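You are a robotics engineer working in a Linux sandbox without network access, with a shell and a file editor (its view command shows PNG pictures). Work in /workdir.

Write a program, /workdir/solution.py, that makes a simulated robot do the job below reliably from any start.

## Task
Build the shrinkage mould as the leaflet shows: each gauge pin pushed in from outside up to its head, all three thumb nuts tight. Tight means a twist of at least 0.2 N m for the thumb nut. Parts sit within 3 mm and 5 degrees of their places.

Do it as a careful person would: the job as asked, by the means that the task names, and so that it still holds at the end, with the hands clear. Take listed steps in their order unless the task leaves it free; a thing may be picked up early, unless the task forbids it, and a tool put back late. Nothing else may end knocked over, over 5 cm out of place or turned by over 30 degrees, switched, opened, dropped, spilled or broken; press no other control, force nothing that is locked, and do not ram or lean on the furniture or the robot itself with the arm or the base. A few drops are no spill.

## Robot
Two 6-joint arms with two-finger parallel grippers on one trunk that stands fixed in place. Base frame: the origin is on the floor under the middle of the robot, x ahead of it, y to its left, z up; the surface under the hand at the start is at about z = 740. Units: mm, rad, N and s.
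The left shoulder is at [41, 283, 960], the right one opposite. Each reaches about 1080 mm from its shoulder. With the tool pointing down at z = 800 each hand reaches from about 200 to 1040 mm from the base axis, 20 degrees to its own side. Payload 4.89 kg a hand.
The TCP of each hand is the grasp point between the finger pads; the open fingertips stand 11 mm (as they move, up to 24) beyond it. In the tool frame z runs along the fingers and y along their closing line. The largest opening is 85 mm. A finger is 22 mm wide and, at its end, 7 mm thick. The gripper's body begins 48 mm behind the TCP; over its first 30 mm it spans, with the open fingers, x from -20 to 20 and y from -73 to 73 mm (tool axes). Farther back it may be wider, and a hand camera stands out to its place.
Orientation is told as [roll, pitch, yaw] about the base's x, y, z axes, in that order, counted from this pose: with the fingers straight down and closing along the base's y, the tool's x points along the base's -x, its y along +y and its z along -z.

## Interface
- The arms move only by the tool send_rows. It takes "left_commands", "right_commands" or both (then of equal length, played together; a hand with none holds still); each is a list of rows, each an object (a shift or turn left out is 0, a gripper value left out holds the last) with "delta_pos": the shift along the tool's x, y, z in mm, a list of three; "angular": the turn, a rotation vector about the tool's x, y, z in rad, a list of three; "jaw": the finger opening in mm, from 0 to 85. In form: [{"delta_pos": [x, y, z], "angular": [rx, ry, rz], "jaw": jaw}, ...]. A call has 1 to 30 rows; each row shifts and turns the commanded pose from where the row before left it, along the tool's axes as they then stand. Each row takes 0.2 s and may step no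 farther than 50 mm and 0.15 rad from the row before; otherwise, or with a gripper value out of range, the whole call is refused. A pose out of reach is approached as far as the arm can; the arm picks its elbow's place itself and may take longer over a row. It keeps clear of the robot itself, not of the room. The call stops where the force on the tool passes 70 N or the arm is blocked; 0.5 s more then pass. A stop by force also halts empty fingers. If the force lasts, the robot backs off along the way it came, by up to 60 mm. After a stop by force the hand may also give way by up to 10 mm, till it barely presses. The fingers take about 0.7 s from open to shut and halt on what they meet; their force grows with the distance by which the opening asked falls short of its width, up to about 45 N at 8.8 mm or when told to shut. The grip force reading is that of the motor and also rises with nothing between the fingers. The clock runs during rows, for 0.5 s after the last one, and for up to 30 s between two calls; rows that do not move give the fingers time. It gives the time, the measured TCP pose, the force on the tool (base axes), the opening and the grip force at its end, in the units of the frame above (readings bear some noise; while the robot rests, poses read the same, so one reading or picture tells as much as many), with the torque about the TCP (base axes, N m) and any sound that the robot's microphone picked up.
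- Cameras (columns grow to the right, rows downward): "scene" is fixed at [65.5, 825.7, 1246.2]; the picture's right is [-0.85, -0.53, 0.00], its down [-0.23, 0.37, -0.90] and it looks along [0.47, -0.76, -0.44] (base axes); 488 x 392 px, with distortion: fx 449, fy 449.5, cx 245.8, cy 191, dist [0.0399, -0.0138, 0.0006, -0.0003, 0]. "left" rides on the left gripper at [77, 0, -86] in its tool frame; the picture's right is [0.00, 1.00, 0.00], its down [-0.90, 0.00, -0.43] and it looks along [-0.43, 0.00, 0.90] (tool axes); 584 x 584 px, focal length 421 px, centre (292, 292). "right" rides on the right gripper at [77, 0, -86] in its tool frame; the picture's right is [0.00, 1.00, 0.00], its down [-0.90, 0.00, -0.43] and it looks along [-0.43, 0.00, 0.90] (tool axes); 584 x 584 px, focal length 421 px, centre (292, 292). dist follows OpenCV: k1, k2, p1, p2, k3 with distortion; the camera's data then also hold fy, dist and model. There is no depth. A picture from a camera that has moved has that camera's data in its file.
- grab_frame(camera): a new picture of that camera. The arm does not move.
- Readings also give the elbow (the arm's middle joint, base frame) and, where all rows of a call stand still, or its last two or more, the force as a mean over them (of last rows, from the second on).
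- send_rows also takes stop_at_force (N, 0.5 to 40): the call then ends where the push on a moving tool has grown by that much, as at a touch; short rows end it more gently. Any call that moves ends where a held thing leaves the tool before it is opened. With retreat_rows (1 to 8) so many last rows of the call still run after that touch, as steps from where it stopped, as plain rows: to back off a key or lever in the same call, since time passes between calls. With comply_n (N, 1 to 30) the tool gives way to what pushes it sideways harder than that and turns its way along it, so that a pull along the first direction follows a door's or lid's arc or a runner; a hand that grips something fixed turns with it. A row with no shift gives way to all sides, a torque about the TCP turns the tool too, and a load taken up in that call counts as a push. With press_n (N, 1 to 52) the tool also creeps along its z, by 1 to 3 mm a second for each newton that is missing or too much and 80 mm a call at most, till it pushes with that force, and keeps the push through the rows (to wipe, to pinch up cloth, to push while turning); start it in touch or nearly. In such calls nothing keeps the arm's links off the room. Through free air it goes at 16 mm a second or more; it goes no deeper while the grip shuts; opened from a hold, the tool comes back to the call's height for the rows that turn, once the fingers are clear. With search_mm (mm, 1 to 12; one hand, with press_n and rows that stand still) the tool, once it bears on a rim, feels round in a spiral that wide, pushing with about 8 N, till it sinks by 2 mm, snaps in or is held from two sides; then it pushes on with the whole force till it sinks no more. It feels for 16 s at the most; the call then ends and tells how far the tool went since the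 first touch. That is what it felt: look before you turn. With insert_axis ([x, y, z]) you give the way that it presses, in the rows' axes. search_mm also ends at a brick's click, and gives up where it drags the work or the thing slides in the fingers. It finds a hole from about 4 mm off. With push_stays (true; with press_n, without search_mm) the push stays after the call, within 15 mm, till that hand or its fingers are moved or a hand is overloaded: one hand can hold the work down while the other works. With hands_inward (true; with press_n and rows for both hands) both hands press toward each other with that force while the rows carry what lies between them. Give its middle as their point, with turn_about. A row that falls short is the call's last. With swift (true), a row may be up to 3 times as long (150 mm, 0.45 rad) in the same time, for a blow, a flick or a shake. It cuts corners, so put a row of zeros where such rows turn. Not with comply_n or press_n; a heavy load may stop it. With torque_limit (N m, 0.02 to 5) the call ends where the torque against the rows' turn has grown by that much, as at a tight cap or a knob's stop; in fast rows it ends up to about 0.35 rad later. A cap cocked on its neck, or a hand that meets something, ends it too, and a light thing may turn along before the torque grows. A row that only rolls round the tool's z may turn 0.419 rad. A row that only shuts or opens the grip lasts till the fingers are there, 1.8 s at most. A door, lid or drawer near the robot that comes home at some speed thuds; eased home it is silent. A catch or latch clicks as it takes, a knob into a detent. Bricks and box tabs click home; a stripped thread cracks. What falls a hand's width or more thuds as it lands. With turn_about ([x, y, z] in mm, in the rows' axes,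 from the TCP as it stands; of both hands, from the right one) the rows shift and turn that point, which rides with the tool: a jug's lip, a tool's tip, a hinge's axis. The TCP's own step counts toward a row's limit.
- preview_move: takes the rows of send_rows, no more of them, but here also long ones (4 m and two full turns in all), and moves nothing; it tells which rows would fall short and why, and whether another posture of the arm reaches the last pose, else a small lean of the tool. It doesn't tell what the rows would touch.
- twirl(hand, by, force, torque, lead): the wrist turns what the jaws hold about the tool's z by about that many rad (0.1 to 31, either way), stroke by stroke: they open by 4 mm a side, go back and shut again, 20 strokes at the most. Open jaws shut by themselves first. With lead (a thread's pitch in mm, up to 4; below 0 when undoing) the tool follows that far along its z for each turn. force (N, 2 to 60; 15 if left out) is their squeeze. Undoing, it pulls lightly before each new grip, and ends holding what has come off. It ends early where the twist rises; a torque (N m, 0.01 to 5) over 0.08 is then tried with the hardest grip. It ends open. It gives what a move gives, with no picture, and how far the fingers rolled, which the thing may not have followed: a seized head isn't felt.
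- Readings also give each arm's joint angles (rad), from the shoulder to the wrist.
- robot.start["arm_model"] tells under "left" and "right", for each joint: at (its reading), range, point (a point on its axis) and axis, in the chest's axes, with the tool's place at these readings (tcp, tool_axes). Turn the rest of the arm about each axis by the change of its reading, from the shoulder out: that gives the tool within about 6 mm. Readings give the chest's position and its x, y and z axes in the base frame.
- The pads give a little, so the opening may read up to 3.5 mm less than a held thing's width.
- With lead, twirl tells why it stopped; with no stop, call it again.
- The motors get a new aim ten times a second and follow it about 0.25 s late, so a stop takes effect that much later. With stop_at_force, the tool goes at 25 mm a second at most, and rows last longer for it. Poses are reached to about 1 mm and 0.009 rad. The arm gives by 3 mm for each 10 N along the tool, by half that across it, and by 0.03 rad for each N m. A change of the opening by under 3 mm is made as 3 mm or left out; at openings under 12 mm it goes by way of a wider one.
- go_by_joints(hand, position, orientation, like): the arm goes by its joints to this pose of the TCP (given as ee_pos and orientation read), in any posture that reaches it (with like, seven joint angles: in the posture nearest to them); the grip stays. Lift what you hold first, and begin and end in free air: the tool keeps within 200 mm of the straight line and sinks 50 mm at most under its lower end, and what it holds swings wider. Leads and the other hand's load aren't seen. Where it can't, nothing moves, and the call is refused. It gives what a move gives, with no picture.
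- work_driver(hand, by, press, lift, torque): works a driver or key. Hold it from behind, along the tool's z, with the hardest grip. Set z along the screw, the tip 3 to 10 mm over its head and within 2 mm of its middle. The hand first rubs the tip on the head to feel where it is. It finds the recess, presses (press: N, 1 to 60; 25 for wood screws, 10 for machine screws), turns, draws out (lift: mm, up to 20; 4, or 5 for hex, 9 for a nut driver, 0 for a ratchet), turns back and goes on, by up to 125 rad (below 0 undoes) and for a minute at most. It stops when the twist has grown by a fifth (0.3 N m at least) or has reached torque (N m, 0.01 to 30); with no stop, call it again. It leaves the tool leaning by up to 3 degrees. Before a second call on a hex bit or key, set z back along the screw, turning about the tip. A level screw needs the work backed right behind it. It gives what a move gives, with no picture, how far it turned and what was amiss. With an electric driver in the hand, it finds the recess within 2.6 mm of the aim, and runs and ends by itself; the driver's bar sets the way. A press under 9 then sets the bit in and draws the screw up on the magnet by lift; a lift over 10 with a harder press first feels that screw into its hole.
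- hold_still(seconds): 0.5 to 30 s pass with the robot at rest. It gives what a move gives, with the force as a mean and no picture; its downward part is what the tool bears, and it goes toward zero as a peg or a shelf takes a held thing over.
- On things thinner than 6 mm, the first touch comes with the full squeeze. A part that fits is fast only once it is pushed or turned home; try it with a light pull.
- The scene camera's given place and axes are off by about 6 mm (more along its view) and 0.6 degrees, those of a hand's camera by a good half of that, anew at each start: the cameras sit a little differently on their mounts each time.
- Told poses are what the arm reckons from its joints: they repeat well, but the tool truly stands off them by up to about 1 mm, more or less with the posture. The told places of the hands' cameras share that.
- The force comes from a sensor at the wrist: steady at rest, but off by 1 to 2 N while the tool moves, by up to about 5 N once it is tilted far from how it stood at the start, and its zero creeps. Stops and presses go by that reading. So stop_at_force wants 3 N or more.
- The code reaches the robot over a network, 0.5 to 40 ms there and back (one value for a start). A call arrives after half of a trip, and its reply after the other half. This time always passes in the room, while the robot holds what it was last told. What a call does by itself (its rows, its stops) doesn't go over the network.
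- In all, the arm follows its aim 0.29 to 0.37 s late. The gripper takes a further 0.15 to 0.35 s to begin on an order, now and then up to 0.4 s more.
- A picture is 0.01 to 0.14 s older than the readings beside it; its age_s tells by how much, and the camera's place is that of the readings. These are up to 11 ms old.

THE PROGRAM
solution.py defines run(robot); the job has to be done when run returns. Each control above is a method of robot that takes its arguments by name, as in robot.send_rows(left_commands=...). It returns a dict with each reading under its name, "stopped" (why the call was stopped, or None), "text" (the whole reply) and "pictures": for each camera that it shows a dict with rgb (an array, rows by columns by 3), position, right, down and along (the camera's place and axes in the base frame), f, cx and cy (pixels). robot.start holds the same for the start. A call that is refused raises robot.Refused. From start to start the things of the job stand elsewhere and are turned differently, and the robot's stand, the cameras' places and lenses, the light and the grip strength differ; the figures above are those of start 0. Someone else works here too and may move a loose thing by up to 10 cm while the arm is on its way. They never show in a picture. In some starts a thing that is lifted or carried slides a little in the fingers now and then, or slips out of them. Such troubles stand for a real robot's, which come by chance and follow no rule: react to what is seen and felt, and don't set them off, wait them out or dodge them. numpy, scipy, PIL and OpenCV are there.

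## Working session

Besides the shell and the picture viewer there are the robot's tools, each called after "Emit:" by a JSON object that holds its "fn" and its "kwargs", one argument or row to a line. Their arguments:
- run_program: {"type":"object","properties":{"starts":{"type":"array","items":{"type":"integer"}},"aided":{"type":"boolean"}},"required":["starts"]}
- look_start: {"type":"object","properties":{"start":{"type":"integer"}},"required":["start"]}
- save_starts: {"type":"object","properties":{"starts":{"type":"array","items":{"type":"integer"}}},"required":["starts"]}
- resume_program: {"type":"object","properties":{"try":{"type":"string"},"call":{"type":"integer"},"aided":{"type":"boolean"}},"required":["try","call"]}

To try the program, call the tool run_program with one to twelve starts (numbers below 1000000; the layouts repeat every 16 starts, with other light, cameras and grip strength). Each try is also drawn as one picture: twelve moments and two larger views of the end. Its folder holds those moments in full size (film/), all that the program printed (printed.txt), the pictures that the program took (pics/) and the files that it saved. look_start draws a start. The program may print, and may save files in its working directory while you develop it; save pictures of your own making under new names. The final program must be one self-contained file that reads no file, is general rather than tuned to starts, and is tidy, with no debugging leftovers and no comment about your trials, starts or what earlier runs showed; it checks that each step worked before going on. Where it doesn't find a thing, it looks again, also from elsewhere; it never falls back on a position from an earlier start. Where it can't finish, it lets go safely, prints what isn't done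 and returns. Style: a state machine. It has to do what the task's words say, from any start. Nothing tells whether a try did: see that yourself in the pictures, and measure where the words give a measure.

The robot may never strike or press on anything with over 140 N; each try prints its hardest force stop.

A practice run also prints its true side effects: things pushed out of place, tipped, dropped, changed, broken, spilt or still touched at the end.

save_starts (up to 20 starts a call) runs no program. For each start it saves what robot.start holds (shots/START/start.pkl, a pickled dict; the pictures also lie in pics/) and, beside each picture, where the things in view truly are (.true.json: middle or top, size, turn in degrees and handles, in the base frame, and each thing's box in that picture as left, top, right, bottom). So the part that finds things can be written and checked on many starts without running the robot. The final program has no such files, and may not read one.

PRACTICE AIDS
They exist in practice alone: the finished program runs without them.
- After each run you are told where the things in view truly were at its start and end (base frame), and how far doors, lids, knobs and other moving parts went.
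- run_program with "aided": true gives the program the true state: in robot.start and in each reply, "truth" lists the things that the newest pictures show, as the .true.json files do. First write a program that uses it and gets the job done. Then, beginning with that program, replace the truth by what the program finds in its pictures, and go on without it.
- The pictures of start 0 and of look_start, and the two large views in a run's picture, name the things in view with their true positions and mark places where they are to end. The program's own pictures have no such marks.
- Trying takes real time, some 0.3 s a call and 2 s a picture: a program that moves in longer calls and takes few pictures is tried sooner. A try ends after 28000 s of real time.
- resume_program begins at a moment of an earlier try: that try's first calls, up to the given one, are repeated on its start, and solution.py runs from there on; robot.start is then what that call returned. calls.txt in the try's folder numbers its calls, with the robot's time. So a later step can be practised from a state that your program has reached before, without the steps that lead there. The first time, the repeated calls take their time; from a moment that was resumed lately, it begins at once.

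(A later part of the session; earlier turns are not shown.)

```bash
cd /workdir && cat src/50_finding.py
```

```text
# --------------------------------------------------------------------------- finding things

BENCH_AREA = (260, 1120, -720, 720)


class Plan:
    """A grid over part of the bench, on which the views are laid together at a chosen level."""

    def __init__(self, views, area, cell):
        self.views, self.cell = views, cell
        self.xy = np.stack(np.meshgrid(np.arange(area[0], area[1], cell), np.arange(area[2], area[3], cell)), -1)

    def layers(self, channel, z):
        points = np.concatenate([self.xy, np.full(self.xy.shape[:2] + (1,), z)], -1)
        for view in self.views:
            uv = view.project(points)
            shown = sample(view.open, uv) > 0.99
            if shown.any():
                yield view, sample(channel(view), uv), shown

    def mean(self, channel, z):
        """The mean of the views at this level, and where any of them shows it."""
        total, count = np.zeros((2,) + self.xy.shape[:2], np.float32)
        for _, layer, shown in self.layers(channel, z):
            total += layer * shown
            count += shown
        return total / np.maximum(count, 1), count > 0

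    def sweep(self, probes, yaws, count, gap):
        """The best places (score, x, y, yaw) for a pattern. probes(yaw) gives (map, offsets) pairs."""
        best = np.full(self.xy.shape[:2], -9, np.float32)
        best_yaw, (rows, columns) = np.zeros_like(best), best.shape
        for yaw in yaws:
            total, number = np.zeros_like(best), 0
            for values, offsets in probes(yaw):
                cells = np.rint(np.asarray(offsets) @ about(UP, yaw)[:2, :2].T / self.cell).astype(int)
                pad = np.abs(cells).max()
                padded = np.pad(values, pad)
                for i, j in cells + pad:
                    total += padded[j:j + rows, i:i + columns]
                number += len(cells)
            total /= number
            best_yaw[total > best] = yaw
            np.maximum(best, total, out=best)
        found = []
        for _ in range(count):
            j, i = np.unravel_index(best.argmax(), best.shape)
            found.append((float(best[j, i]), *self.xy[j, i], float(best_yaw[j, i])))
            cv2.circle(best, (int(i), int(j)), int(gap / self.cell), -9, -1)
        return found


def facing(views, T, most=4):
    """The nearest views that show a place."""
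    place = T[:3, 3]
    showing = [v for v in views if v.within(v.project(place), 5)]
    return sorted(showing, key=lambda v: np.linalg.norm(v.eye - place) * (1 if v.sees(place[None])[0] else 2))[:most]


def distinct(things, gap, least):
    """The best-fitting things, no two of them nearer than the gap."""
    kept = []
    for thing in sorted(things, key=lambda t: -t.score):
        if thing.score > least and all(apart(thing.T, other.T) > gap for other in kept):
            kept.append(thing)
    return kept


def inside(area, place):
    return area[0] < place[0] < area[1] and area[2] < place[1] < area[3]


def dowel_spots(view):
    """The middles of the small brass spots in a view."""
    backdrop = cv2.medianBlur(np.clip(view.brass * 128 + 128, 0, 255).astype(np.uint8), 41) / 128 - 1
    rise = (view.brass - backdrop) * view.open
    count, labels, boxes, _ = cv2.connectedComponentsWithStats((rise > 0.22).astype(np.uint8))
    spots = []
    for label in range(1, count):
        x, y, w, h, area = boxes[label]
        window = np.s_[max(y - 3, 0):y + h + 3, max(x - 3, 0):x + w + 3]
        if 5 < area < 700 and view.open[window].all():
            own = labels[window] == label
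            near = cv2.dilate(own.astype(np.uint8), np.ones((5, 5)))
            weight = np.clip((rise[window] / np.percentile(rise[window][own], 80) - 0.25) / 0.45, 0, 1) * near
            rows, columns = np.mgrid[window]
            spots.append(np.array([(weight * columns).sum(), (weight * rows).sum()]) / weight.sum())
    return np.array(spots).reshape(-1, 2)


def find_dowel_pattern(views):
    """The bare base's pose from its dowels, or None. It may be out by a half turn."""
    best, best_votes = None, 9
    for view in views:
        spots = view.on_level(dowel_spots(view), BENCH + DOWEL_MIDDLE)[:80, :2]
        for yaw in range(0, 180, 2) if len(spots) > 9 else ():
            origins = (spots[:, None] - (DOWELS @ about(UP, yaw).T)[None, :, :2]).reshape(-1, 2)
            votes = cKDTree(origins).query_ball_point(origins, 4.0, return_length=True)
            if votes.max() > best_votes:
                best, best_votes = level_pose(*origins[votes.argmax()], BENCH, yaw), votes.max()
    return best


def calibrate(camera, views, base):
    """Learns how a camera sits on its mount from views of the dowels. Gives the base's pose or None."""
    spots = [dowel_spots(view) for view in views]
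    start = np.r_[camera.mount[:3, 3], np.degrees(turn_of(camera.mount[:3, :3])), base[:3, 3], heading(base)]

    def misses(x, matches):
        camera.mount = pose(x[:3], turn(np.radians(x[3:6])))
        dowels = carry(level_pose(*x[6:]), DOWELS)
        seen = [(view.project(dowels[index]) - uv).ravel() for view, index, uv in matches]
        return np.concatenate(seen + [x[:3] / 20, x[3:6] / 2, [(x[8] - BENCH) / 2]])

    x, matches = start, []
    for reach in (9, 5, 2.5, 1.5):
        misses(x, matches)
        dowels, matches = carry(level_pose(*x[6:]), DOWELS), []
        for view, uv in zip(views, spots):
            if len(uv):
                gaps, nearest = cKDTree(uv).query(view.project(dowels))
                index = np.flatnonzero(gaps * np.linalg.norm(dowels - view.eye, axis=1) / view.f < reach)
                if len(index) > 4:
                    matches.append((view, index, uv[nearest[index]]))
        x = least_squares(misses, x, args=(matches,), loss="soft_l1", f_scale=0.5).x
    spread = np.median(np.abs(misses(x, matches)))
    if len(matches) < 3 or sum(len(m[1]) for m in matches) < 40 or spread > 0.6:
        misses(start, [])
        return None
    return level_pose(*x[6:])


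def stud_side(views, base):
    """The base's pose with the half turn settled by its studs."""
    studs = Shape([s for x, y in STUDS for s in stud_solids(x, y)])
    ways = [base, base @ pose(axes=about(UP, 180))]
    return max(ways, key=lambda T: fit_edges(views, studs, T, (0.3, 0.3, 0.3, 0, 0, 0.1), (2,))[1])


def hole_depth(light, reach):
    """How much darker each cell is than the darkest of eight round it."""
    angles = np.arange(8) * np.pi / 4
    ring = [cv2.warpAffine(light, np.float32([[1, 0, reach * math.cos(a)], [0, 1, reach * math.sin(a)]]),
                           light.shape[::-1], borderMode=cv2.BORDER_REPLICATE) for a in angles]
    return np.min(ring, axis=0) - light


def holes_show(views, thing):
    """How darkly both dowel holes of a wall's or block's best-seen end show in the views."""
    angles = np.arange(8) * np.pi / 4
    ring = np.vstack([np.zeros(3), 4.0 * np.stack([np.cos(angles), np.sin(angles), 0 * angles], 1)])
    depths = np.zeros((2, 2))
    for index, (middle, normal, _) in enumerate(thing.shape.holes[:4]):
        points = carry(thing.T, middle + ring)
        light = [sample(v.light, v.project(points)) for v in views
                 if v.sees(points).all() and unit(v.eye - points[0]) @ thing.T[:3, :3] @ normal > 0.25]
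        depths.flat[index] = np.median([values[1:].min() - values[0] for values in light]) if light else 0
    return depths.min(0).max()


def has_flanks(view, ends, half):
    """Whether an even strip of this half width, with a plain edge, runs between two points."""
    spine = ends[0] + np.linspace(0.25, 0.75, 7)[:, None] * (ends[1] - ends[0])
    out = np.array([-half - 2.2, -half + 2.2, 0, half - 2.2, half + 2.2])[:, None] * unit(np.cross(UP, ends[1] - ends[0]))
    light = sample(view.light, view.project(spine[:, None] + out))
    steps = np.median(np.abs(np.diff(light, axis=1)), axis=0)
    return steps[[0, 3]].max() > 0.12 and steps[1:3].max() < 0.2


def small_holes(view, area, level):
    """The places at this level where a view shows a dark spot of a dowel hole's size."""
    corners = view.on_level(np.array([[0, 0], [1, 0], [0, 1], [1, 1]]) * view.rgb.shape[1::-1], level)
    low, high = np.maximum(corners.min(0)[:2], area[::2]), np.minimum(corners.max(0)[:2], area[1::2])
    if (high - low).min() > 20:
        plan = Plan([view], (low[0], high[0], low[1], high[1]), 0.9)
        for _, light, shown in plan.layers(lambda v: v.light, level):
            depth = hole_depth(light, 3.9 / plan.cell) * shown
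            holes = plan.xy[(depth > 0.16) & (depth == cv2.dilate(depth, np.ones((7, 7))))]
            return np.c_[holes, np.full(len(holes), level)]
    return np.zeros((0, 3))


def find_standing(kind, views, area, blockers=None):
    """Walls or end blocks that stand upright, found by the two holes in their tops."""
    pitch, slack = (120, 5.0) if kind == "wall" else (24, 2.0)
    shape, guesses = SHAPES[kind], []
    for view in views:
        holes = small_holes(view, area, BENCH + 44)
        for pair in cKDTree(holes).query_pairs(pitch + slack):
            ends = holes[list(pair)]
            way = ends[1] - ends[0]
            if np.linalg.norm(way) > pitch - slack and has_flanks(view, ends, shape.solids[0].half[1]):
                for z in (BENCH + 40, BENCH + 48):
                    middle = view.on_level(view.project(ends), z).mean(0) - 20 * UP
                    T = level_pose(*middle, math.degrees(math.atan2(way[1], way[0])))
                    if all(apart(T, other.T) > 1.5 for other in guesses):
                        score = fit_edges(facing(views, T), shape, T, (1, 1, 1, 0, 0, 1), (3,), blockers=blockers)[1]
                        guesses.append(Thing(kind, T, score))
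    things = []
    for thing in distinct(guesses, 3, 0.25)[:16]:
        thing = refit(thing, facing(views, thing.T), blockers)
        if holes_show(facing(views, thing.T), thing) > 0.12 and BENCH + 14 < thing.place[2] < BENCH + 70:
            things.append(thing)
    return distinct(things, 9 if kind == "wall" else 17, 0.52)


FREEDOM = {"wall": (3, 3, 3, 0.3, 2, 2), "block": (3, 3, 3, 0.5, 0.5, 4), "frame": (4, 4, 1, 0, 0, 2),
           "pin": (3, 3, 3, 0, 6, 8), "nut": (3, 3, 3, 0, 5, 8), "tray": (4, 4, 0, 0, 0, 2),
           "rack": (4, 4, 0, 0, 0, 2), "leaflet": (6, 6, 0, 0, 0, 2), "base": (4, 4, 0.5, 0, 0, 2)}


def level_frame(T):
    """Axes with z up and x under the pose's x."""
    return about(UP, heading(T))


def tilt_of(T):
    """By how many degrees the most upright of a pose's axes leans."""
    return math.degrees(math.acos(min(np.abs(T[2, :3]).max(), 1)))


def refit(thing, views, blockers=None, reaches=(4, 3, 2, 2), tumbled=False):
    """The thing as the views show it, near its pose."""
    tumbled = thing.kind in ("wall", "block", "frame") and (tumbled or tilt_of(thing.T) > 2)
    freedom = (3, 3, 3, 4, 4, 4) if tumbled else FREEDOM[thing.kind]
    T, score = fit_edges(views, thing.shape, thing.T, freedom, reaches, level_frame(thing.T), blockers)
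    return Thing(thing.kind, T, score)


def with_holes_placed(thing, views):
    """A block is nearly square: its holes tell which way round it lies."""
    if thing.kind != "block":
        return thing
    other = Thing("block", thing.T @ pose(axes=about(Y_AXIS, 90)), thing.score)
    lacking = [0.1 * (abs(t.T[2, 2]) > 0.8) for t in (thing, other)]
    return other if holes_show(views, other) - lacking[1] > holes_show(views, thing) - lacking[0] + 0.02 else thing


class StrayEdges:
    """The edges in a view that no known thing accounts for, sorted by their direction."""

    DIRECTIONS = 12

    def __init__(self, view, known, area):
        self.view = view
        smooth = cv2.GaussianBlur(view.light, (0, 0), 0.8)
        gx, gy = (cv2.Sobel(smooth, cv2.CV_32F, 1 - k, k) / 8 for k in (0, 1))
        edges = cv2.Canny(*(np.int16(4000 * g) for g in (gx, gy)), 55, 110, L2gradient=True) > 0
        self.angle = np.arctan2(gx, -gy) % np.pi
        rows, columns = np.nonzero(edges & (view.open > 0))
        uv = np.c_[columns, rows].astype(float)
        angle = self.angle[rows, columns]
        kept = ~self.explained(uv, angle, known)
        self.uv, angle = uv[kept], angle[kept]
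        places = view.on_level(self.uv, BENCH + 20)
        self.seeds = np.flatnonzero(((places[:, :2] > area[::2]) & (places[:, :2] < area[1::2])).all(1))
        self.gaps = np.ones((self.DIRECTIONS,) + edges.shape, np.float32)
        for index in range(self.DIRECTIONS):
            alike = np.abs(np.sin(angle - index * np.pi / self.DIRECTIONS)) < 0.3
            blank = np.ones(edges.shape, np.uint8)
            blank[rows[kept][alike], columns[kept][alike]] = 0
            self.gaps[index] = cv2.distanceTransform(blank, cv2.DIST_L2, 3).clip(0, 99)
        self.gaps[:, view.open == 0] = np.nan

    def explained(self, uv, angle, known):
        view, everything = self.view, bodies_of(known)
        small = Bodies([s for t in known for s in t.solids() if t.kind in ("pin", "nut", "leaflet") or s.radii or not s.look])
        explained = small.hide(view.eye, view.on_level(uv, BENCH), 1.5)
        for thing in known:
            p, t, _, _ = thing.shape.outline(carry(inverse(thing.T), view.eye))
            shown = ~everything.hide(view.eye, carry(thing.T, p), -0.5, 0.98)
            a, b = (view.project(carry(thing.T, p[shown] + k * t[shown])) for k in (-4.5, 4.5))
            bearing = np.arctan2(*(b - a).T[::-1])
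            for direction in np.arange(4) * np.pi / 4:
                mask = np.zeros(view.open.shape, np.uint8)
                lines = np.stack([a, b], 1)[np.abs(np.sin(bearing - direction)) < 0.75]
                cv2.polylines(mask, list(np.int32(lines.clip(-999, 999))), False, 1, 4)
                explained |= (np.abs(np.sin(angle - direction)) < 0.39) & (mask[np.int32(uv[:, 1]), np.int32(uv[:, 0])] > 0)
        return explained

    def match(self, places, axes, half, blur):
        """For boxes in these poses: the weighted sum of the matches along their visible edges, and that of the weights."""
        view, shares = self.view, np.float32([0.12, 0.31, 0.5, 0.69, 0.88])[:, None]
        uv = np.float32(view.project(places[:, None] + (CORNERS * half) @ axes.transpose(0, 2, 1)))
        a, b = uv[:, BOX_EDGES[:, 0]], uv[:, BOX_EDGES[:, 1]]
        middles = (CORNERS[BOX_EDGES[:, 0]] + CORNERS[BOX_EDGES[:, 1]]) / 2
        eye = ((view.eye - places)[:, None] @ axes) / half
        weight = (eye * middles > 1).any(2) * np.sqrt(np.linalg.norm(b - a, axis=2))
        direction = np.rint(np.arctan2(*(b - a).T[::-1]).T * (self.DIRECTIONS / np.pi)).astype(int) % self.DIRECTIONS
        at = np.rint(a[:, :, None] + shares * (b - a)[:, :, None]).clip(0, np.array(view.open.shape[::-1]) - 1).astype(int)
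        gaps = self.gaps[direction[:, :, None], at[..., 1], at[..., 0]]
        scale = np.float32(blur * view.f / np.linalg.norm(places - view.eye, axis=1))[:, None, None]
        return np.stack([(np.nan_to_num(values).sum(2) * weight).sum(1)
                         for values in (1 / (1 + (gaps / scale) ** 2), 0.3 + 0.7 * ~np.isnan(gaps))])

    def guesses(self, half, count, dice):
        """Poses of a box, most of them lying on a face, in which one of its edges runs through a stray edge."""
        uv = self.uv[dice.choice(self.seeds, count)]
        angle = self.angle[np.int32(uv[:, 1]), np.int32(uv[:, 0])]
        faces = np.array([np.roll(np.eye(3), k, 0) for k in range(3 if half[0] < 50 else 2)])[dice.integers(0, 6, count) % (3 if half[0] < 50 else 2)]
        tilts = dice.normal(size=(count, 3)) * dice.choice([0.0, 0.0, 0.15, 0.5], (count, 1)) * np.minimum(2 * half.min() / np.roll(half, 1) + 0.15, 1)
        axes = faces @ Rotation.from_rotvec(tilts).as_matrix()
        lengths = np.ptp(CORNERS[BOX_EDGES] * half, axis=1).sum(1)
        ends = (CORNERS[BOX_EDGES[dice.choice(12, count, p=lengths / lengths.sum())]] * half) @ axes.transpose(0, 2, 1)
        rest = BENCH + np.abs(axes[:, 2]) @ half + dice.choice([0, 0, 0, 8, PLATE, PLATE, DOWEL_TOP, 40, WALL_TOP], count)
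        point = ends[:, 0] + dice.random((count, 1)) * (ends[:, 1] - ends[:, 0])
        level = (rest + point[:, 2])[:, None]
        seen = self.view.on_level(uv, level)
        way = self.view.on_level(uv + np.c_[np.cos(angle), np.sin(angle)], level) - seen
        yaw = np.arctan2(way[:, 1], way[:, 0]) - np.arctan2(*(ends[:, 1] - ends[:, 0]).T[1::-1]) + np.pi * dice.integers(0, 2, count)
        spin = Rotation.from_rotvec(yaw[:, None] * UP)
        return seen - spin.apply(point), spin.as_matrix() @ axes


CORNERS = np.array(list(itertools.product((-1.0, 1.0), repeat=3)))
BOX_EDGES = np.array([(i, j) for i, j in itertools.combinations(range(8), 2) if (CORNERS[i] != CORNERS[j]).sum() == 1])


def find_fallen(kind, views, area, known):
    """A wall or end block in any pose, found by the edges that the known things leave unexplained."""
    half, dice = SHAPES[kind].solids[0].half, np.random.default_rng(len(views))
    edges = [e for e in (StrayEdges(view, known, area) for view in views) if len(e.seeds) > 20]
    if not edges:
        return []

    def match(places, axes, blur):
        sums = np.zeros((2, len(places)))
        for stray in edges:
            shown = stray.view.within(stray.view.project(places), -half.max() / 2)
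            sums[:, shown] += stray.match(places[shown], axes[shown], half, blur)
        return sums[0] / (sums[1] + 200)

    starts = [e.guesses(half, 12000, dice) for e in edges]
    scores = np.concatenate([match(*start, 3.0) for start in starts])
    places, axes = (np.concatenate(column) for column in zip(*starts))
    for count, blur in ((600, 3.0), (400, 2.5), (250, 2.0), (150, 1.5), (100, 1.2), (100, 1.0)):
        best = np.argsort(-scores)[:count]
        spread = blur * dice.choice([0.3, 1.0], (count, 24, 1)) * (np.arange(24) > 0)[:, None]
        shifts = dice.normal(size=(count, 24, 3)) * spread * np.maximum(half / 25, 1)
        turns = dice.normal(size=(count, 24, 3)) * spread / np.linalg.norm(half * (1 - np.eye(3)), axis=1)
        places = (places[best, None] + shifts @ axes[best].transpose(0, 2, 1)).reshape(-1, 3)
        axes = np.repeat(axes[best], 24, 0) @ Rotation.from_rotvec(turns.reshape(-1, 3)).as_matrix()
        scores = match(places, axes, blur)
        best = scores.reshape(count, 24).argmax(1) + 24 * np.arange(count)
        places, axes, scores = places[best], axes[best], scores[best]
    blockers, things = bodies_of(known), []
    for thing in distinct([Thing(kind, pose(p, a), s) for p, a, s in zip(places, axes, scores)], 3, 0.15)[:12]:
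        near = facing(views, thing.T)
        fit = with_holes_placed(refit(thing, near, blockers, tumbled=True), near)
        points = carry(fit.T, fit.shape.skin)
        dbg('      fallen?', kind, '%.2f %.2f' % (thing.score, fit.score), fit.place, fit.T[2, :3], '%.1f' % min(blockers.clearance(points, 9), points[:, 2].min() - BENCH))  #DBG
        if -3 < min(blockers.clearance(points, 9), points[:, 2].min() - BENCH) < 3:
            things.append(fit)
    return distinct(things, 17, 0.45)


def brassy(view):
    return np.clip((view.brass - 0.25) / 0.3, 0, 1)


def brass_spots(views, area):
    """Places on the bench where a pin's head or a nut may be."""
    plan, spots = Plan(views, area, 1.5), []
    for z in (BENCH + 12, BENCH + 28, BENCH + 60):
        cover = cv2.GaussianBlur(plan.mean(brassy, z)[0], (0, 0), 4.5 / plan.cell)
        peaks = (cover > 0.45) & (cover == cv2.dilate(cover, np.ones((9, 9))))
        spots += [(value, np.r_[xy, z]) for value, xy in zip(cover[peaks], plan.xy[peaks])]
    kept = []
    for _, spot in sorted(spots, key=lambda s: -s[0] + s[1][2] / 400):
        if all(np.linalg.norm((spot - other)[:2]) > 11 for other in kept):
            kept.append(spot)
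    return kept


def across(view, points, axes):
    """Directions square to the axes and to the view's sight lines."""
    return unit(np.cross(axes, points - view.eye))


def mean_in_views(views, values_in):
    """Mean over the views of what values_in(view) gives as (values, where they count)."""
    total, count = 0, 0
    for view in views:
        values, shown = values_in(view)
        total, count = total + values * shown, count + shown
    return total / np.maximum(count, 1)


def axis_pose(place, axis):
    """A pose whose x lies along the axis and whose y is level."""
    side = unit(np.cross(UP, axis)) if abs(axis[2]) < 0.999 else Y_AXIS
    return pose(place, np.column_stack([axis, side, np.cross(axis, side)]))


def directions(yaws, rises):
    yaw, rise = (np.radians(a).ravel() for a in np.meshgrid(yaws, rises))
    return np.stack([np.cos(yaw) * np.cos(rise), np.sin(yaw) * np.cos(rise), np.sin(rise)], 1)


def brass_match(views, shape, places, axes):
    """How well a round part's brass, and no other brass beside it, shows at each of these poses."""
    rods = [(s.T[0, 3] + k * s.half[2], s.half[0]) for s in shape.solids if s.look == "brass" for k in (-0.6, 0.6)]
    along, radius = (np.repeat(column, 5) for column in np.array(rods).T)
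    out = np.tile([-1, 0, 0, 0, 1], len(rods)) * 3 + np.tile([-1, -0.7, 0, 0.7, 1], len(rods)) * radius
    wanted = np.tile([-1, 1, 1, 1, -1], len(rods))

    def values_in(view):
        spine = places[:, None] + along[:, None] * axes[:, None]
        uv = view.project(spine + out[:, None] * across(view, spine, axes[:, None]))
        return (2 * sample(brassy(view), uv) - 1) * wanted, sample(view.open, uv) > 0.99

    return mean_in_views(views, values_in).mean(1)


def shaft_match(views, places, axes):
    """How plainly a pin's steel shaft shows from each of these heads along each of these axes."""
    along, out = np.arange(13, 35, 3.0), np.arange(-4.5, 4.6, 1.5)

    def values_in(view):
        spine = places[:, None] + along[:, None] * axes[:, None]
        uv = view.project(spine[:, :, None] + out[:, None] * across(view, spine, axes[:, None])[:, :, None])
        light = sample(view.light, uv)
        bar = light - (light[..., :1] + (light[..., -1:] - light[..., :1]) * np.linspace(0, 1, len(out)))
        usual = np.median(bar, axis=1)
        steady = np.ptp(usual, axis=1) - 1.5 * np.abs(bar - usual[:, None]).mean((1, 2))
        steady -= 0.5 * np.abs(np.median(light[..., 0] - light[..., -1], axis=1))
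        return np.minimum(steady, 0.6) - sample(brassy(view), uv).mean((1, 2)), (sample(view.open, uv) > 0.99).all((1, 2))

    return mean_in_views(views, values_in)


def fit_nut(views, spot, blockers):
    shape = SHAPES["nut"]
    axes = np.vstack([directions(range(0, 360, 12), [-6]), -UP, UP])
    steps = np.array(list(itertools.product(range(-15, 16, 3), range(-15, 16, 3), [0])))
    places = (spot + steps)[:, None] + 0 * axes
    places[..., 2] = max(spot[2] - 12, BENCH) + np.r_[np.full(len(axes) - 2, 13.5), 30, 5]
    places, axes = places.reshape(-1, 3), np.tile(axes, (len(steps), 1))
    match = brass_match(views, shape, places, axes)
    fits = []
    for upright in (False, True):
        best = np.where((np.abs(axes[:, 2]) > 0.9) == upright, match, -1).argmax()
        if match[best] > 0.4:
            fits.append(refit(Thing("nut", axis_pose(places[best], axes[best])), views, blockers, (6, 4, 3, 2)))
    return max(fits, key=lambda thing: thing.score, default=None)


def fit_pin(views, spot, blockers):
    shape = SHAPES["pin"]
    steps = np.array(list(itertools.product(range(-4, 5, 2), range(-4, 5, 2), range(-4, 17, 4))))
    heads = np.repeat(spot + steps, 2, axis=0)
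    match = brass_match(views, shape, heads, np.tile(np.eye(3)[:2], (len(steps), 1))).reshape(-1, 2).mean(1)
    head = (spot + steps)[(match - 0.004 * steps[:, 2]).argmax()]
    head = fit_edges(views, HEADS["pin"], pose(head), (3, 3, 2, 0, 0, 0), (5, 3), blockers=blockers)[0][:3, 3]
    axes = np.vstack([directions(range(0, 360, 4), (-10, 0, 10, 22, 35, 50, 70)), UP])
    plain = shaft_match(views, head + 0 * axes, axes) - 0.08 * np.abs(axes[:, 2])
    if plain.max() < 0.04:
        return None
    return refit(Thing("pin", axis_pose(head, axes[plain.argmax()])), views, blockers, (3, 2, 2))


def find_brass(views, area, blockers=None):
    """Thumb nuts and gauge pins."""
    spots = [(spot, near) for spot in brass_spots(views, area) if (near := facing(views, pose(spot), 3))]
    nuts = distinct(filter(None, (fit_nut(near, spot, blockers) for spot, near in spots)), 18, 0.45)
    taken = bodies_of(nuts)
    pins = (fit_pin(near, spot, blockers) for spot, near in spots
            if taken is None or taken.clearance(spot[None], 9) > 5)
    return nuts + distinct(filter(None, pins), 12, 0.35)


def find_frame(views, area):
    plan, shape = Plan(views, area, 3.0), SHAPES["frame"]
    top, lugs = (plan.mean(lambda v: np.clip((v.green - 0.12) / 0.15, 0, 1), BENCH + z)[0] for z in (26, 6))
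    ribs = [(x, y) for x in range(-70, 71, 35) for y in WALL_ROWS] + [(x, y) for x in (-83, 83) for y in CELL_ROWS]
    cells = [(x, y) for x in (-50, 0, 50) for y in CELL_ROWS]
    ears = [(x + e, y) for x, y in STUDS for e in (-9, 9)]
    probes = [(top, ribs), (-top, cells), (lugs, ears), (-lugs, [(x, -y) for x, y in ears])]
    score, x, y, yaw = plan.sweep(lambda _: probes, range(0, 360, 3), 1, 100)[0]
    T = level_pose(x, y, BENCH, yaw)
    return distinct([refit(Thing("frame", T), facing(views, T), None, (6, 4, 3, 2))], 0, 0.35) if score > 0.25 else []


def dimness(view):
    """1 where a view is much darker than the bench, -1 where it is about as bright."""
    return np.clip((np.percentile(view.light[:340:4, ::4], 75) - view.light - 0.35) / 0.12, -1, 1)


def find_plates(kind, views, others):
    """The wall rack, or the pin trays: dark plates that only have to be kept clear of."""
    a, b = SHAPES[kind].solids[0].half[:2]
    plan, shares = Plan(views, BENCH_AREA, 3.0), np.linspace(-1, 1, 7)
    dim = plan.mean(dimness, BENCH + 8)[0]
    rims = [[p for k in shares for s in (-1, 1) for p in ((k * (a - 6), s * (b + e)), (s * (a + e), k * (b - 6)))]
            for e in (-5, 8)]
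    things = []
    for score, x, y, yaw in plan.sweep(lambda _: [(dim, rims[0]), (-dim, rims[1])], range(0, 180, 2), 5, 2 * b):
        T = level_pose(x, y, BENCH, yaw)
        if all(np.linalg.norm((other.place - T[:3, 3])[:2]) > 110 for other in others):
            near, blockers = facing(views, T, 5), bodies_of(others)
            T = refit(Thing(kind, T), near, blockers, (7, 5, 3, 2)).T
            clips = Shape([Solid(s.T, s.half) for s in SHAPES[kind].solids[1:]])
            ways = [T, T @ pose(axes=about(UP, 180))]
            things.append(Thing(kind, max(ways, key=lambda W: fit_edges(near, clips, W, (2, 2, 0, 0, 0, 0.1), (3, 2))[1]), score))
    return distinct(things, 2 * b, 0.5)[:2] if kind == "tray" else distinct(things, 999, 0.3)


def find_leaflet(views):
    """The leaflet, found by the dark picture at its lower right."""
    plan = Plan(views, BENCH_AREA, 4.0)
    rows = {5: (0, 1), 25: (1, 1), 65: (1, 1), 104: (1, 1), 122: (0, 1)}
    probes = []
    for height, (dark, _) in rows.items():
        x, _, z = carry(LEAFLET_LEAN, (0, 0, height))
        light, shown = plan.mean(lambda v: np.clip((v.light - np.median(v.light[::4, ::4]) + 0.45) / 0.25, -1, 1), BENCH + z)
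        probes.append((-light if dark else light, [(x, y) for y in (-188, -152, -116)]))
        if dark:
            probes.append((light, [(x, -205), (x, -98)]))
    things = []
    for _, x, y, yaw in plan.sweep(lambda _: probes, range(-40, 41, 4), 6, 25):
        T = level_pose(x, y, BENCH, yaw)
        near = facing(views, T @ pose((40, -150, 60)))
        things.append(refit(Thing("leaflet", T), near, None, (10, 7, 5, 3, 2)))
    return distinct(things, 999, 0.3)
```

```bash
cd /workdir && cat src/55_bench.py
```

```text
# --------------------------------------------------------------------------- what is on the bench

BENCH_SOLID = box((100, 1400), (-1000, 1000), (BENCH - 60, BENCH))
LEAST_SCORE = {"wall": 0.48, "block": 0.48, "pin": 0.35, "nut": 0.42, "frame": 0.35}


def seen_again(thing, views, blockers, reaches=(5, 3, 2, 2)):
    """The thing as these views show it, or None if it isn't about where it was."""
    seen = with_holes_placed(refit(thing, views, blockers, reaches), views)
    standing = seen.kind in BOXES and abs(seen.T[2, 2]) > 0.9
    if seen.score < LEAST_SCORE[seen.kind] or (standing and holes_show(views, seen) < 0.08): dbg('   not seen again', seen.kind, seen.place, '%.2f' % seen.score, standing and holes_show(views, seen))  #DBG
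    if seen.score < LEAST_SCORE[seen.kind] or (standing and holes_show(views, seen) < 0.08):
        return None
    return seen


def seen_in_hand(load, view):
    """A held wall, block or frame, in the tool's frame, as a view shows it. It may have slid or turned since it was taken."""
    def fit(x, z, pitch):
        start = view.tool @ nudged(load.T, np.array([x, 0, z, 0, pitch, 0]), np.eye(3))
        T, score = fit_edges([view], load.shape, start, (1, 0.3, 1, 0.3, 1.5, 0.3), (4, 3, 2, 2), view.tool[:3, :3])
        return Thing(load.kind, inverse(view.tool) @ T, score)

    def merit(seen):
        return seen.score - 0.004 * (apart(seen.T, load.T) + turned(seen.T, load.T) / 2)

    down = -view.tool[2, [0, 2]]
    best = max((fit(*(slide * down), 0) for slide in (0, 2, 4, 6.5, 9, 12)), key=merit)
    if best.score < 0.5:
        starts = itertools.product(range(-9, 10, 3), range(-3, 13, 3), (-16, -8, 0, 8, 16))
        best = max([best] + [fit(*start) for start in starts], key=merit)
    dbg('   in hand %.2f' % best.score, (best.T - load.T)[:3, 3], np.degrees(turn_of(best.T[:3, :3] @ load.T[:3, :3].T)))  #DBG
    moved = apart(best.T, load.T) > 1.2 or turned(best.T, load.T) > 2.5
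    return best if moved else Thing(load.kind, load.T, best.score)


def brass_offset(load, view):
    """How far along the tool's x a held round part's brass shows from where it is thought to be, and how plainly."""
    T, way = view.tool @ load.T, view.tool[:3, 0]
    p, t, inner, look = load.shape.outline(carry(inverse(T), view.eye))
    p, t, inner = carry(T, p), t @ T[:3, :3].T, carry(T, inner)
    out = across(view, p, t)
    out *= np.sign((out * (p - inner)).sum(1, keepdims=True))
    shown = (look == LOOKS.index("brass")) & ~view.fingers.hide(view.eye, p, 0.3, 0.995)
    weights = shown[:, None] * np.maximum((out @ way)[:, None] * (1, -1), 0) ** 2
    shifts = np.arange(-9, 9.01, 0.1)
    within, without = (sample(view.brass, view.project(p + shifts[:, None, None] * way + e * out)) for e in (-0.6, 0.6))
    at_both_ends = np.clip(within - without, -0.4, 0.4) @ weights / (weights.sum(0) + 1e-9)
    best = at_both_ends.sum(1).argmax()
    return shifts[best], at_both_ends[best].min()


def levelled(T):
    """The pose, turned by the least that makes its most upright axis quite upright."""
    index = np.abs(T[2, :3]).argmax()
    return pose(T[:3, 3], swing(T[:3, index], UP * np.sign(T[2, index])) @ T[:3, :3])


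def settled(thing, under):
    """The thing, made level where it surely is so, and lifted where it dips into the bench."""
    T = thing.T
    if thing.kind == "pin" and abs(T[2, 0]) < 0.16:
        for level in BENCH + np.array([7.5, 15.5, PLATE + 7.5]):
            flat = level_pose(*thing.place[:2], level, heading(T))
            if abs(level - thing.place[2]) < 2.5 and -0.9 < under.clearance(carry(flat, thing.shape.skin), 2) < 1:
                return Thing("pin", flat, thing.score)
    if is_upright_round(thing) and tilt_of(T) < 9 or thing.kind == "block" and tilt_of(T) < 2.5:
        T = levelled(T)
    dip = BENCH - carry(T, thing.shape.skin)[:, 2].min()
    rise = dip if is_upright_round(thing) and dip > -2.5 else max(dip - 0.5, 0)
    return Thing(thing.kind, shifted(T, rise * UP), thing.score)


class Bench:
    """The base with the parts fitted to it, the loose parts, and the things that only stand in the way."""

    def __init__(self):
        self.base, self.fitted, self.loose, self.fixtures, self.spots = None, {}, [], [], None

    def mould(self):
        return [Thing("base", self.base)] + [Thing(kind, self.base @ T) for (kind, _), T in self.fitted.items()]

    def things(self, without=None):
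        mould = self.mould() if self.base is not None else []
        return mould + [thing for thing in self.loose if thing is not without] + self.fixtures

    def bodies(self, without=None):
        return Bodies([BENCH_SOLID] + [s for thing in self.things(without) for s in thing.solids()])

    def ceiling(self):
        """The level above which only the leaflet is in the way."""
        tops = [carry(t.T, t.shape.skin)[:, 2].max() for t in self.things() if t.kind != "leaflet"]
        return max(tops + [BENCH + STUD_TOP]) + 14

    def mould_shape(self):
        solids, holes = list(SHAPES["base"].solids), []
        for (kind, _), T in self.fitted.items():
            solids += [s.placed(T) for s in SHAPES[kind].solids]
            holes += [(carry(T, middle), T[:3, :3] @ normal, radius) for middle, normal, radius in SHAPES[kind].holes]
        return Shape(solids, holes, 5.0)

    def free_slots(self, kind):
        return [(kind, index) for index in range(len(SLOTS[kind])) if (kind, index) not in self.fitted]

    def next_kind(self):
        return next((kind for kind in SLOTS if self.free_slots(kind)), None)

    def slot_pose(self, slot):
        return self.base @ SLOTS[slot[0]][slot[1]]

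    def fit(self, slot):
        self.fitted[slot] = SLOTS[slot[0]][slot[1]]

    def loose_of(self, kind):
        return [thing for thing in self.loose if thing.kind == kind]

    def missing_kinds(self):
        return [kind for kind in SLOTS if len(self.loose_of(kind)) < len(self.free_slots(kind))]

    def lies_on_base(self, thing):
        return bool((np.abs(carry(inverse(self.base) @ thing.T, thing.shape.skin)[:, :2]) < (125, 130)).all(1).any())

    def started_slot(self, thing):
        """The slot that a pin already sticks in, or that a nut already sits on. Nothing else could hold it there."""
        for slot in self.free_slots(thing.kind) if thing.kind in ROUND else ():
            x, y, z = carry(inverse(self.slot_pose(slot)), thing.place)
            if -ENTRY[thing.kind] < x < 6 and math.hypot(y, z) < 6:
                return slot
        return None

    def likeliest_pose(self, thing, without=None):
        """A thing's pose, set right by what it sticks in or lies on."""
        slot = self.started_slot(thing)
        if slot is None:
            return settled(thing, self.bodies(without)).T
        T = self.slot_pose(slot)
        return T @ pose((min(carry(inverse(T), thing.place)[0], 0), 0, 0))

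    def seen_at_slot(self, slot, views):
        """The part that the views show in a slot, or nearly in. None if they show none."""
        kind, T = slot[0], self.slot_pose(slot)
        blockers = bodies_of([thing for thing in self.things() if thing.kind != kind or apart(thing.T, T) > 1])
        freedom = {"nut": (3, 0.7, 0.7, 0, 0, 0), "pin": (2, 0.5, 0.2, 0, 0, 0)}.get(kind, (0.3, 0.3, 0.05, 0, 0, 0.1))
        shape, way = (HEADS[kind], -T[:3, 0]) if kind in ROUND else (SHAPES[kind], UP)
        fits = [fit_edges(views, shape, shifted(T, out * way), freedom, (3, 2, 2), T[:3, :3], blockers)
                for out in (0, 3.5, 7, 10, 14)]
        seen, score = max(fits, key=lambda fit: fit[1] - 0.005 * apart(fit[0], T))
        dbg('   filled?', slot, '%.2f' % score, (inverse(T) @ seen)[:3, 3], np.array([f[1] for f in fits]))  #DBG
        return Thing(kind, seen, score) if score > 0.48 else None

    def is_filled(self, slot, views):
        """Whether the views show a part all the way in a slot."""
        seen = self.seen_at_slot(slot, views)
        return seen is not None and apart(seen.T, self.slot_pose(slot)) < (3.2 if seen.kind == "nut" else 2.5)

    def find_fixtures(self, views):
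        """Finds the rack and the trays, and notes spots that surely are on the bench as they lie between things."""
        for kind in ("rack", "tray"):
            self.fixtures += find_plates(kind, views, [t for t in self.things() if t.kind in ("base", "frame", "rack")])
        self.loose = [settled(part, self.bodies(part)) for part in self.loose]
        corners = np.vstack([carry(t.T, t.shape.skin[::5])[:, :2] for t in self.things()])
        hull = cv2.convexHull(corners.astype(np.float32))
        grid = itertools.product(range(*BENCH_AREA[:2], 25), range(*BENCH_AREA[2:], 25))
        self.spots = np.array([(x, y, BENCH) for x, y in grid if cv2.pointPolygonTest(hull, (x, y), True) > 30])

    def is_phantom(self, part, views):
        """Whether a newly found part would fill the room of a known thing, or is only known brass seen amiss."""
        points = carry(part.T, part.shape.skin)
        if self.bodies().clearance((points.mean(0) if part.kind == "frame" else part.place)[None], 9) < 2:
            return True
        if self.loose and bodies_of(self.loose).clearance(points, 9) < -3.5:
            return True
        brass = bodies_of([thing for thing in self.things() if thing.kind in ROUND and part.kind in ROUND])
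        hidden = [brass.hide(view.eye, part.place[None], until=9.0)[0] for view in views if brass]
        return sum(hidden) >= 0.5 * len(views)

    def admit(self, parts, views, area):
        """Takes in newly found parts. One that is right in a slot counts as fitted, but for a nut: it may be slack."""
        for part in sorted(parts, key=lambda thing: -thing.score):
            near = facing(views, part.T)
            if inside(area, part.place) and not self.is_phantom(part, near):
                slots = [slot for slot in self.free_slots(part.kind) if apart(self.slot_pose(slot), part.T) < 7]
                dbg('   found', part.kind, '%.2f' % part.score, part.place, part.T[2, :3], 'yaw %.0f' % heading(part.T), slots)  #DBG
                if slots and part.kind != "nut" and self.is_filled(slots[0], near):
                    self.fit(slots[0])
                else:
                    self.loose.append(Thing(part.kind, self.likeliest_pose(part), part.score))

    def find_upright_parts(self, views, area):
        """Looks for the parts that are missing or next in turn, as they commonly stand or lie."""
        kinds, blockers = self.missing_kinds() + [self.next_kind()], bodies_of(self.things())
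        if "frame" in kinds:
            self.admit(find_frame(views, area), views, area)
        if set(ROUND) & set(kinds):
            self.admit([part for part in find_brass(views, area, blockers) if part.kind in kinds], views, area)
        for kind in BOXES:
            if kind in kinds:
                self.admit(find_standing(kind, views, area, blockers), views, area)

    def find_parts_in_slots(self, views, area):
        kind = self.next_kind()
        for slot in self.free_slots(kind) if kind else ():
            seen = kind in self.missing_kinds() and self.seen_at_slot(slot, facing(views, self.slot_pose(slot)))
            self.admit([seen] if seen else [], views, area)

    def find_fallen_parts(self, views, area):
        for kind in BOXES:
            if kind in self.missing_kinds():
                self.admit(find_fallen(kind, views, area, self.things()), views, area)

    def place_base(self, views, others=(), freedom=(1, 1, 0.1, 0, 0, 0.3)):
        """Corrects the base's pose by these views. Tells whether they bear it out."""
        blockers = bodies_of(self.loose + list(others))
        base, score = fit_edges(views, self.mould_shape(), self.base, freedom, (4, 3, 2), blockers=blockers)
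        dbg('   mould %.2f' % score, base[:3, 3] - self.base[:3, 3], '%.2f' % (heading(base) - heading(self.base)))  #DBG
        if score > 0.35:
            self.base = base
        return score > 0.35

    def take_stock(self, views, area):
        """Brings what is known of an area up to date with these views of it."""
        for thing in [t for t in self.loose if inside(area, t.place)]:
            near = facing(views, thing.T)
            if len(near) > 1:
                seen = seen_again(thing, near, bodies_of(self.things(thing)))
                if seen is None or apart(seen.T, thing.T) > 2 or turned(seen.T, thing.T) > 5:
                    self.loose.remove(thing)
                    self.admit([seen] if seen else [], views, area)
        self.find_upright_parts(views, area)
        self.find_parts_in_slots(views, area)
        self.find_fallen_parts(views, area)
```

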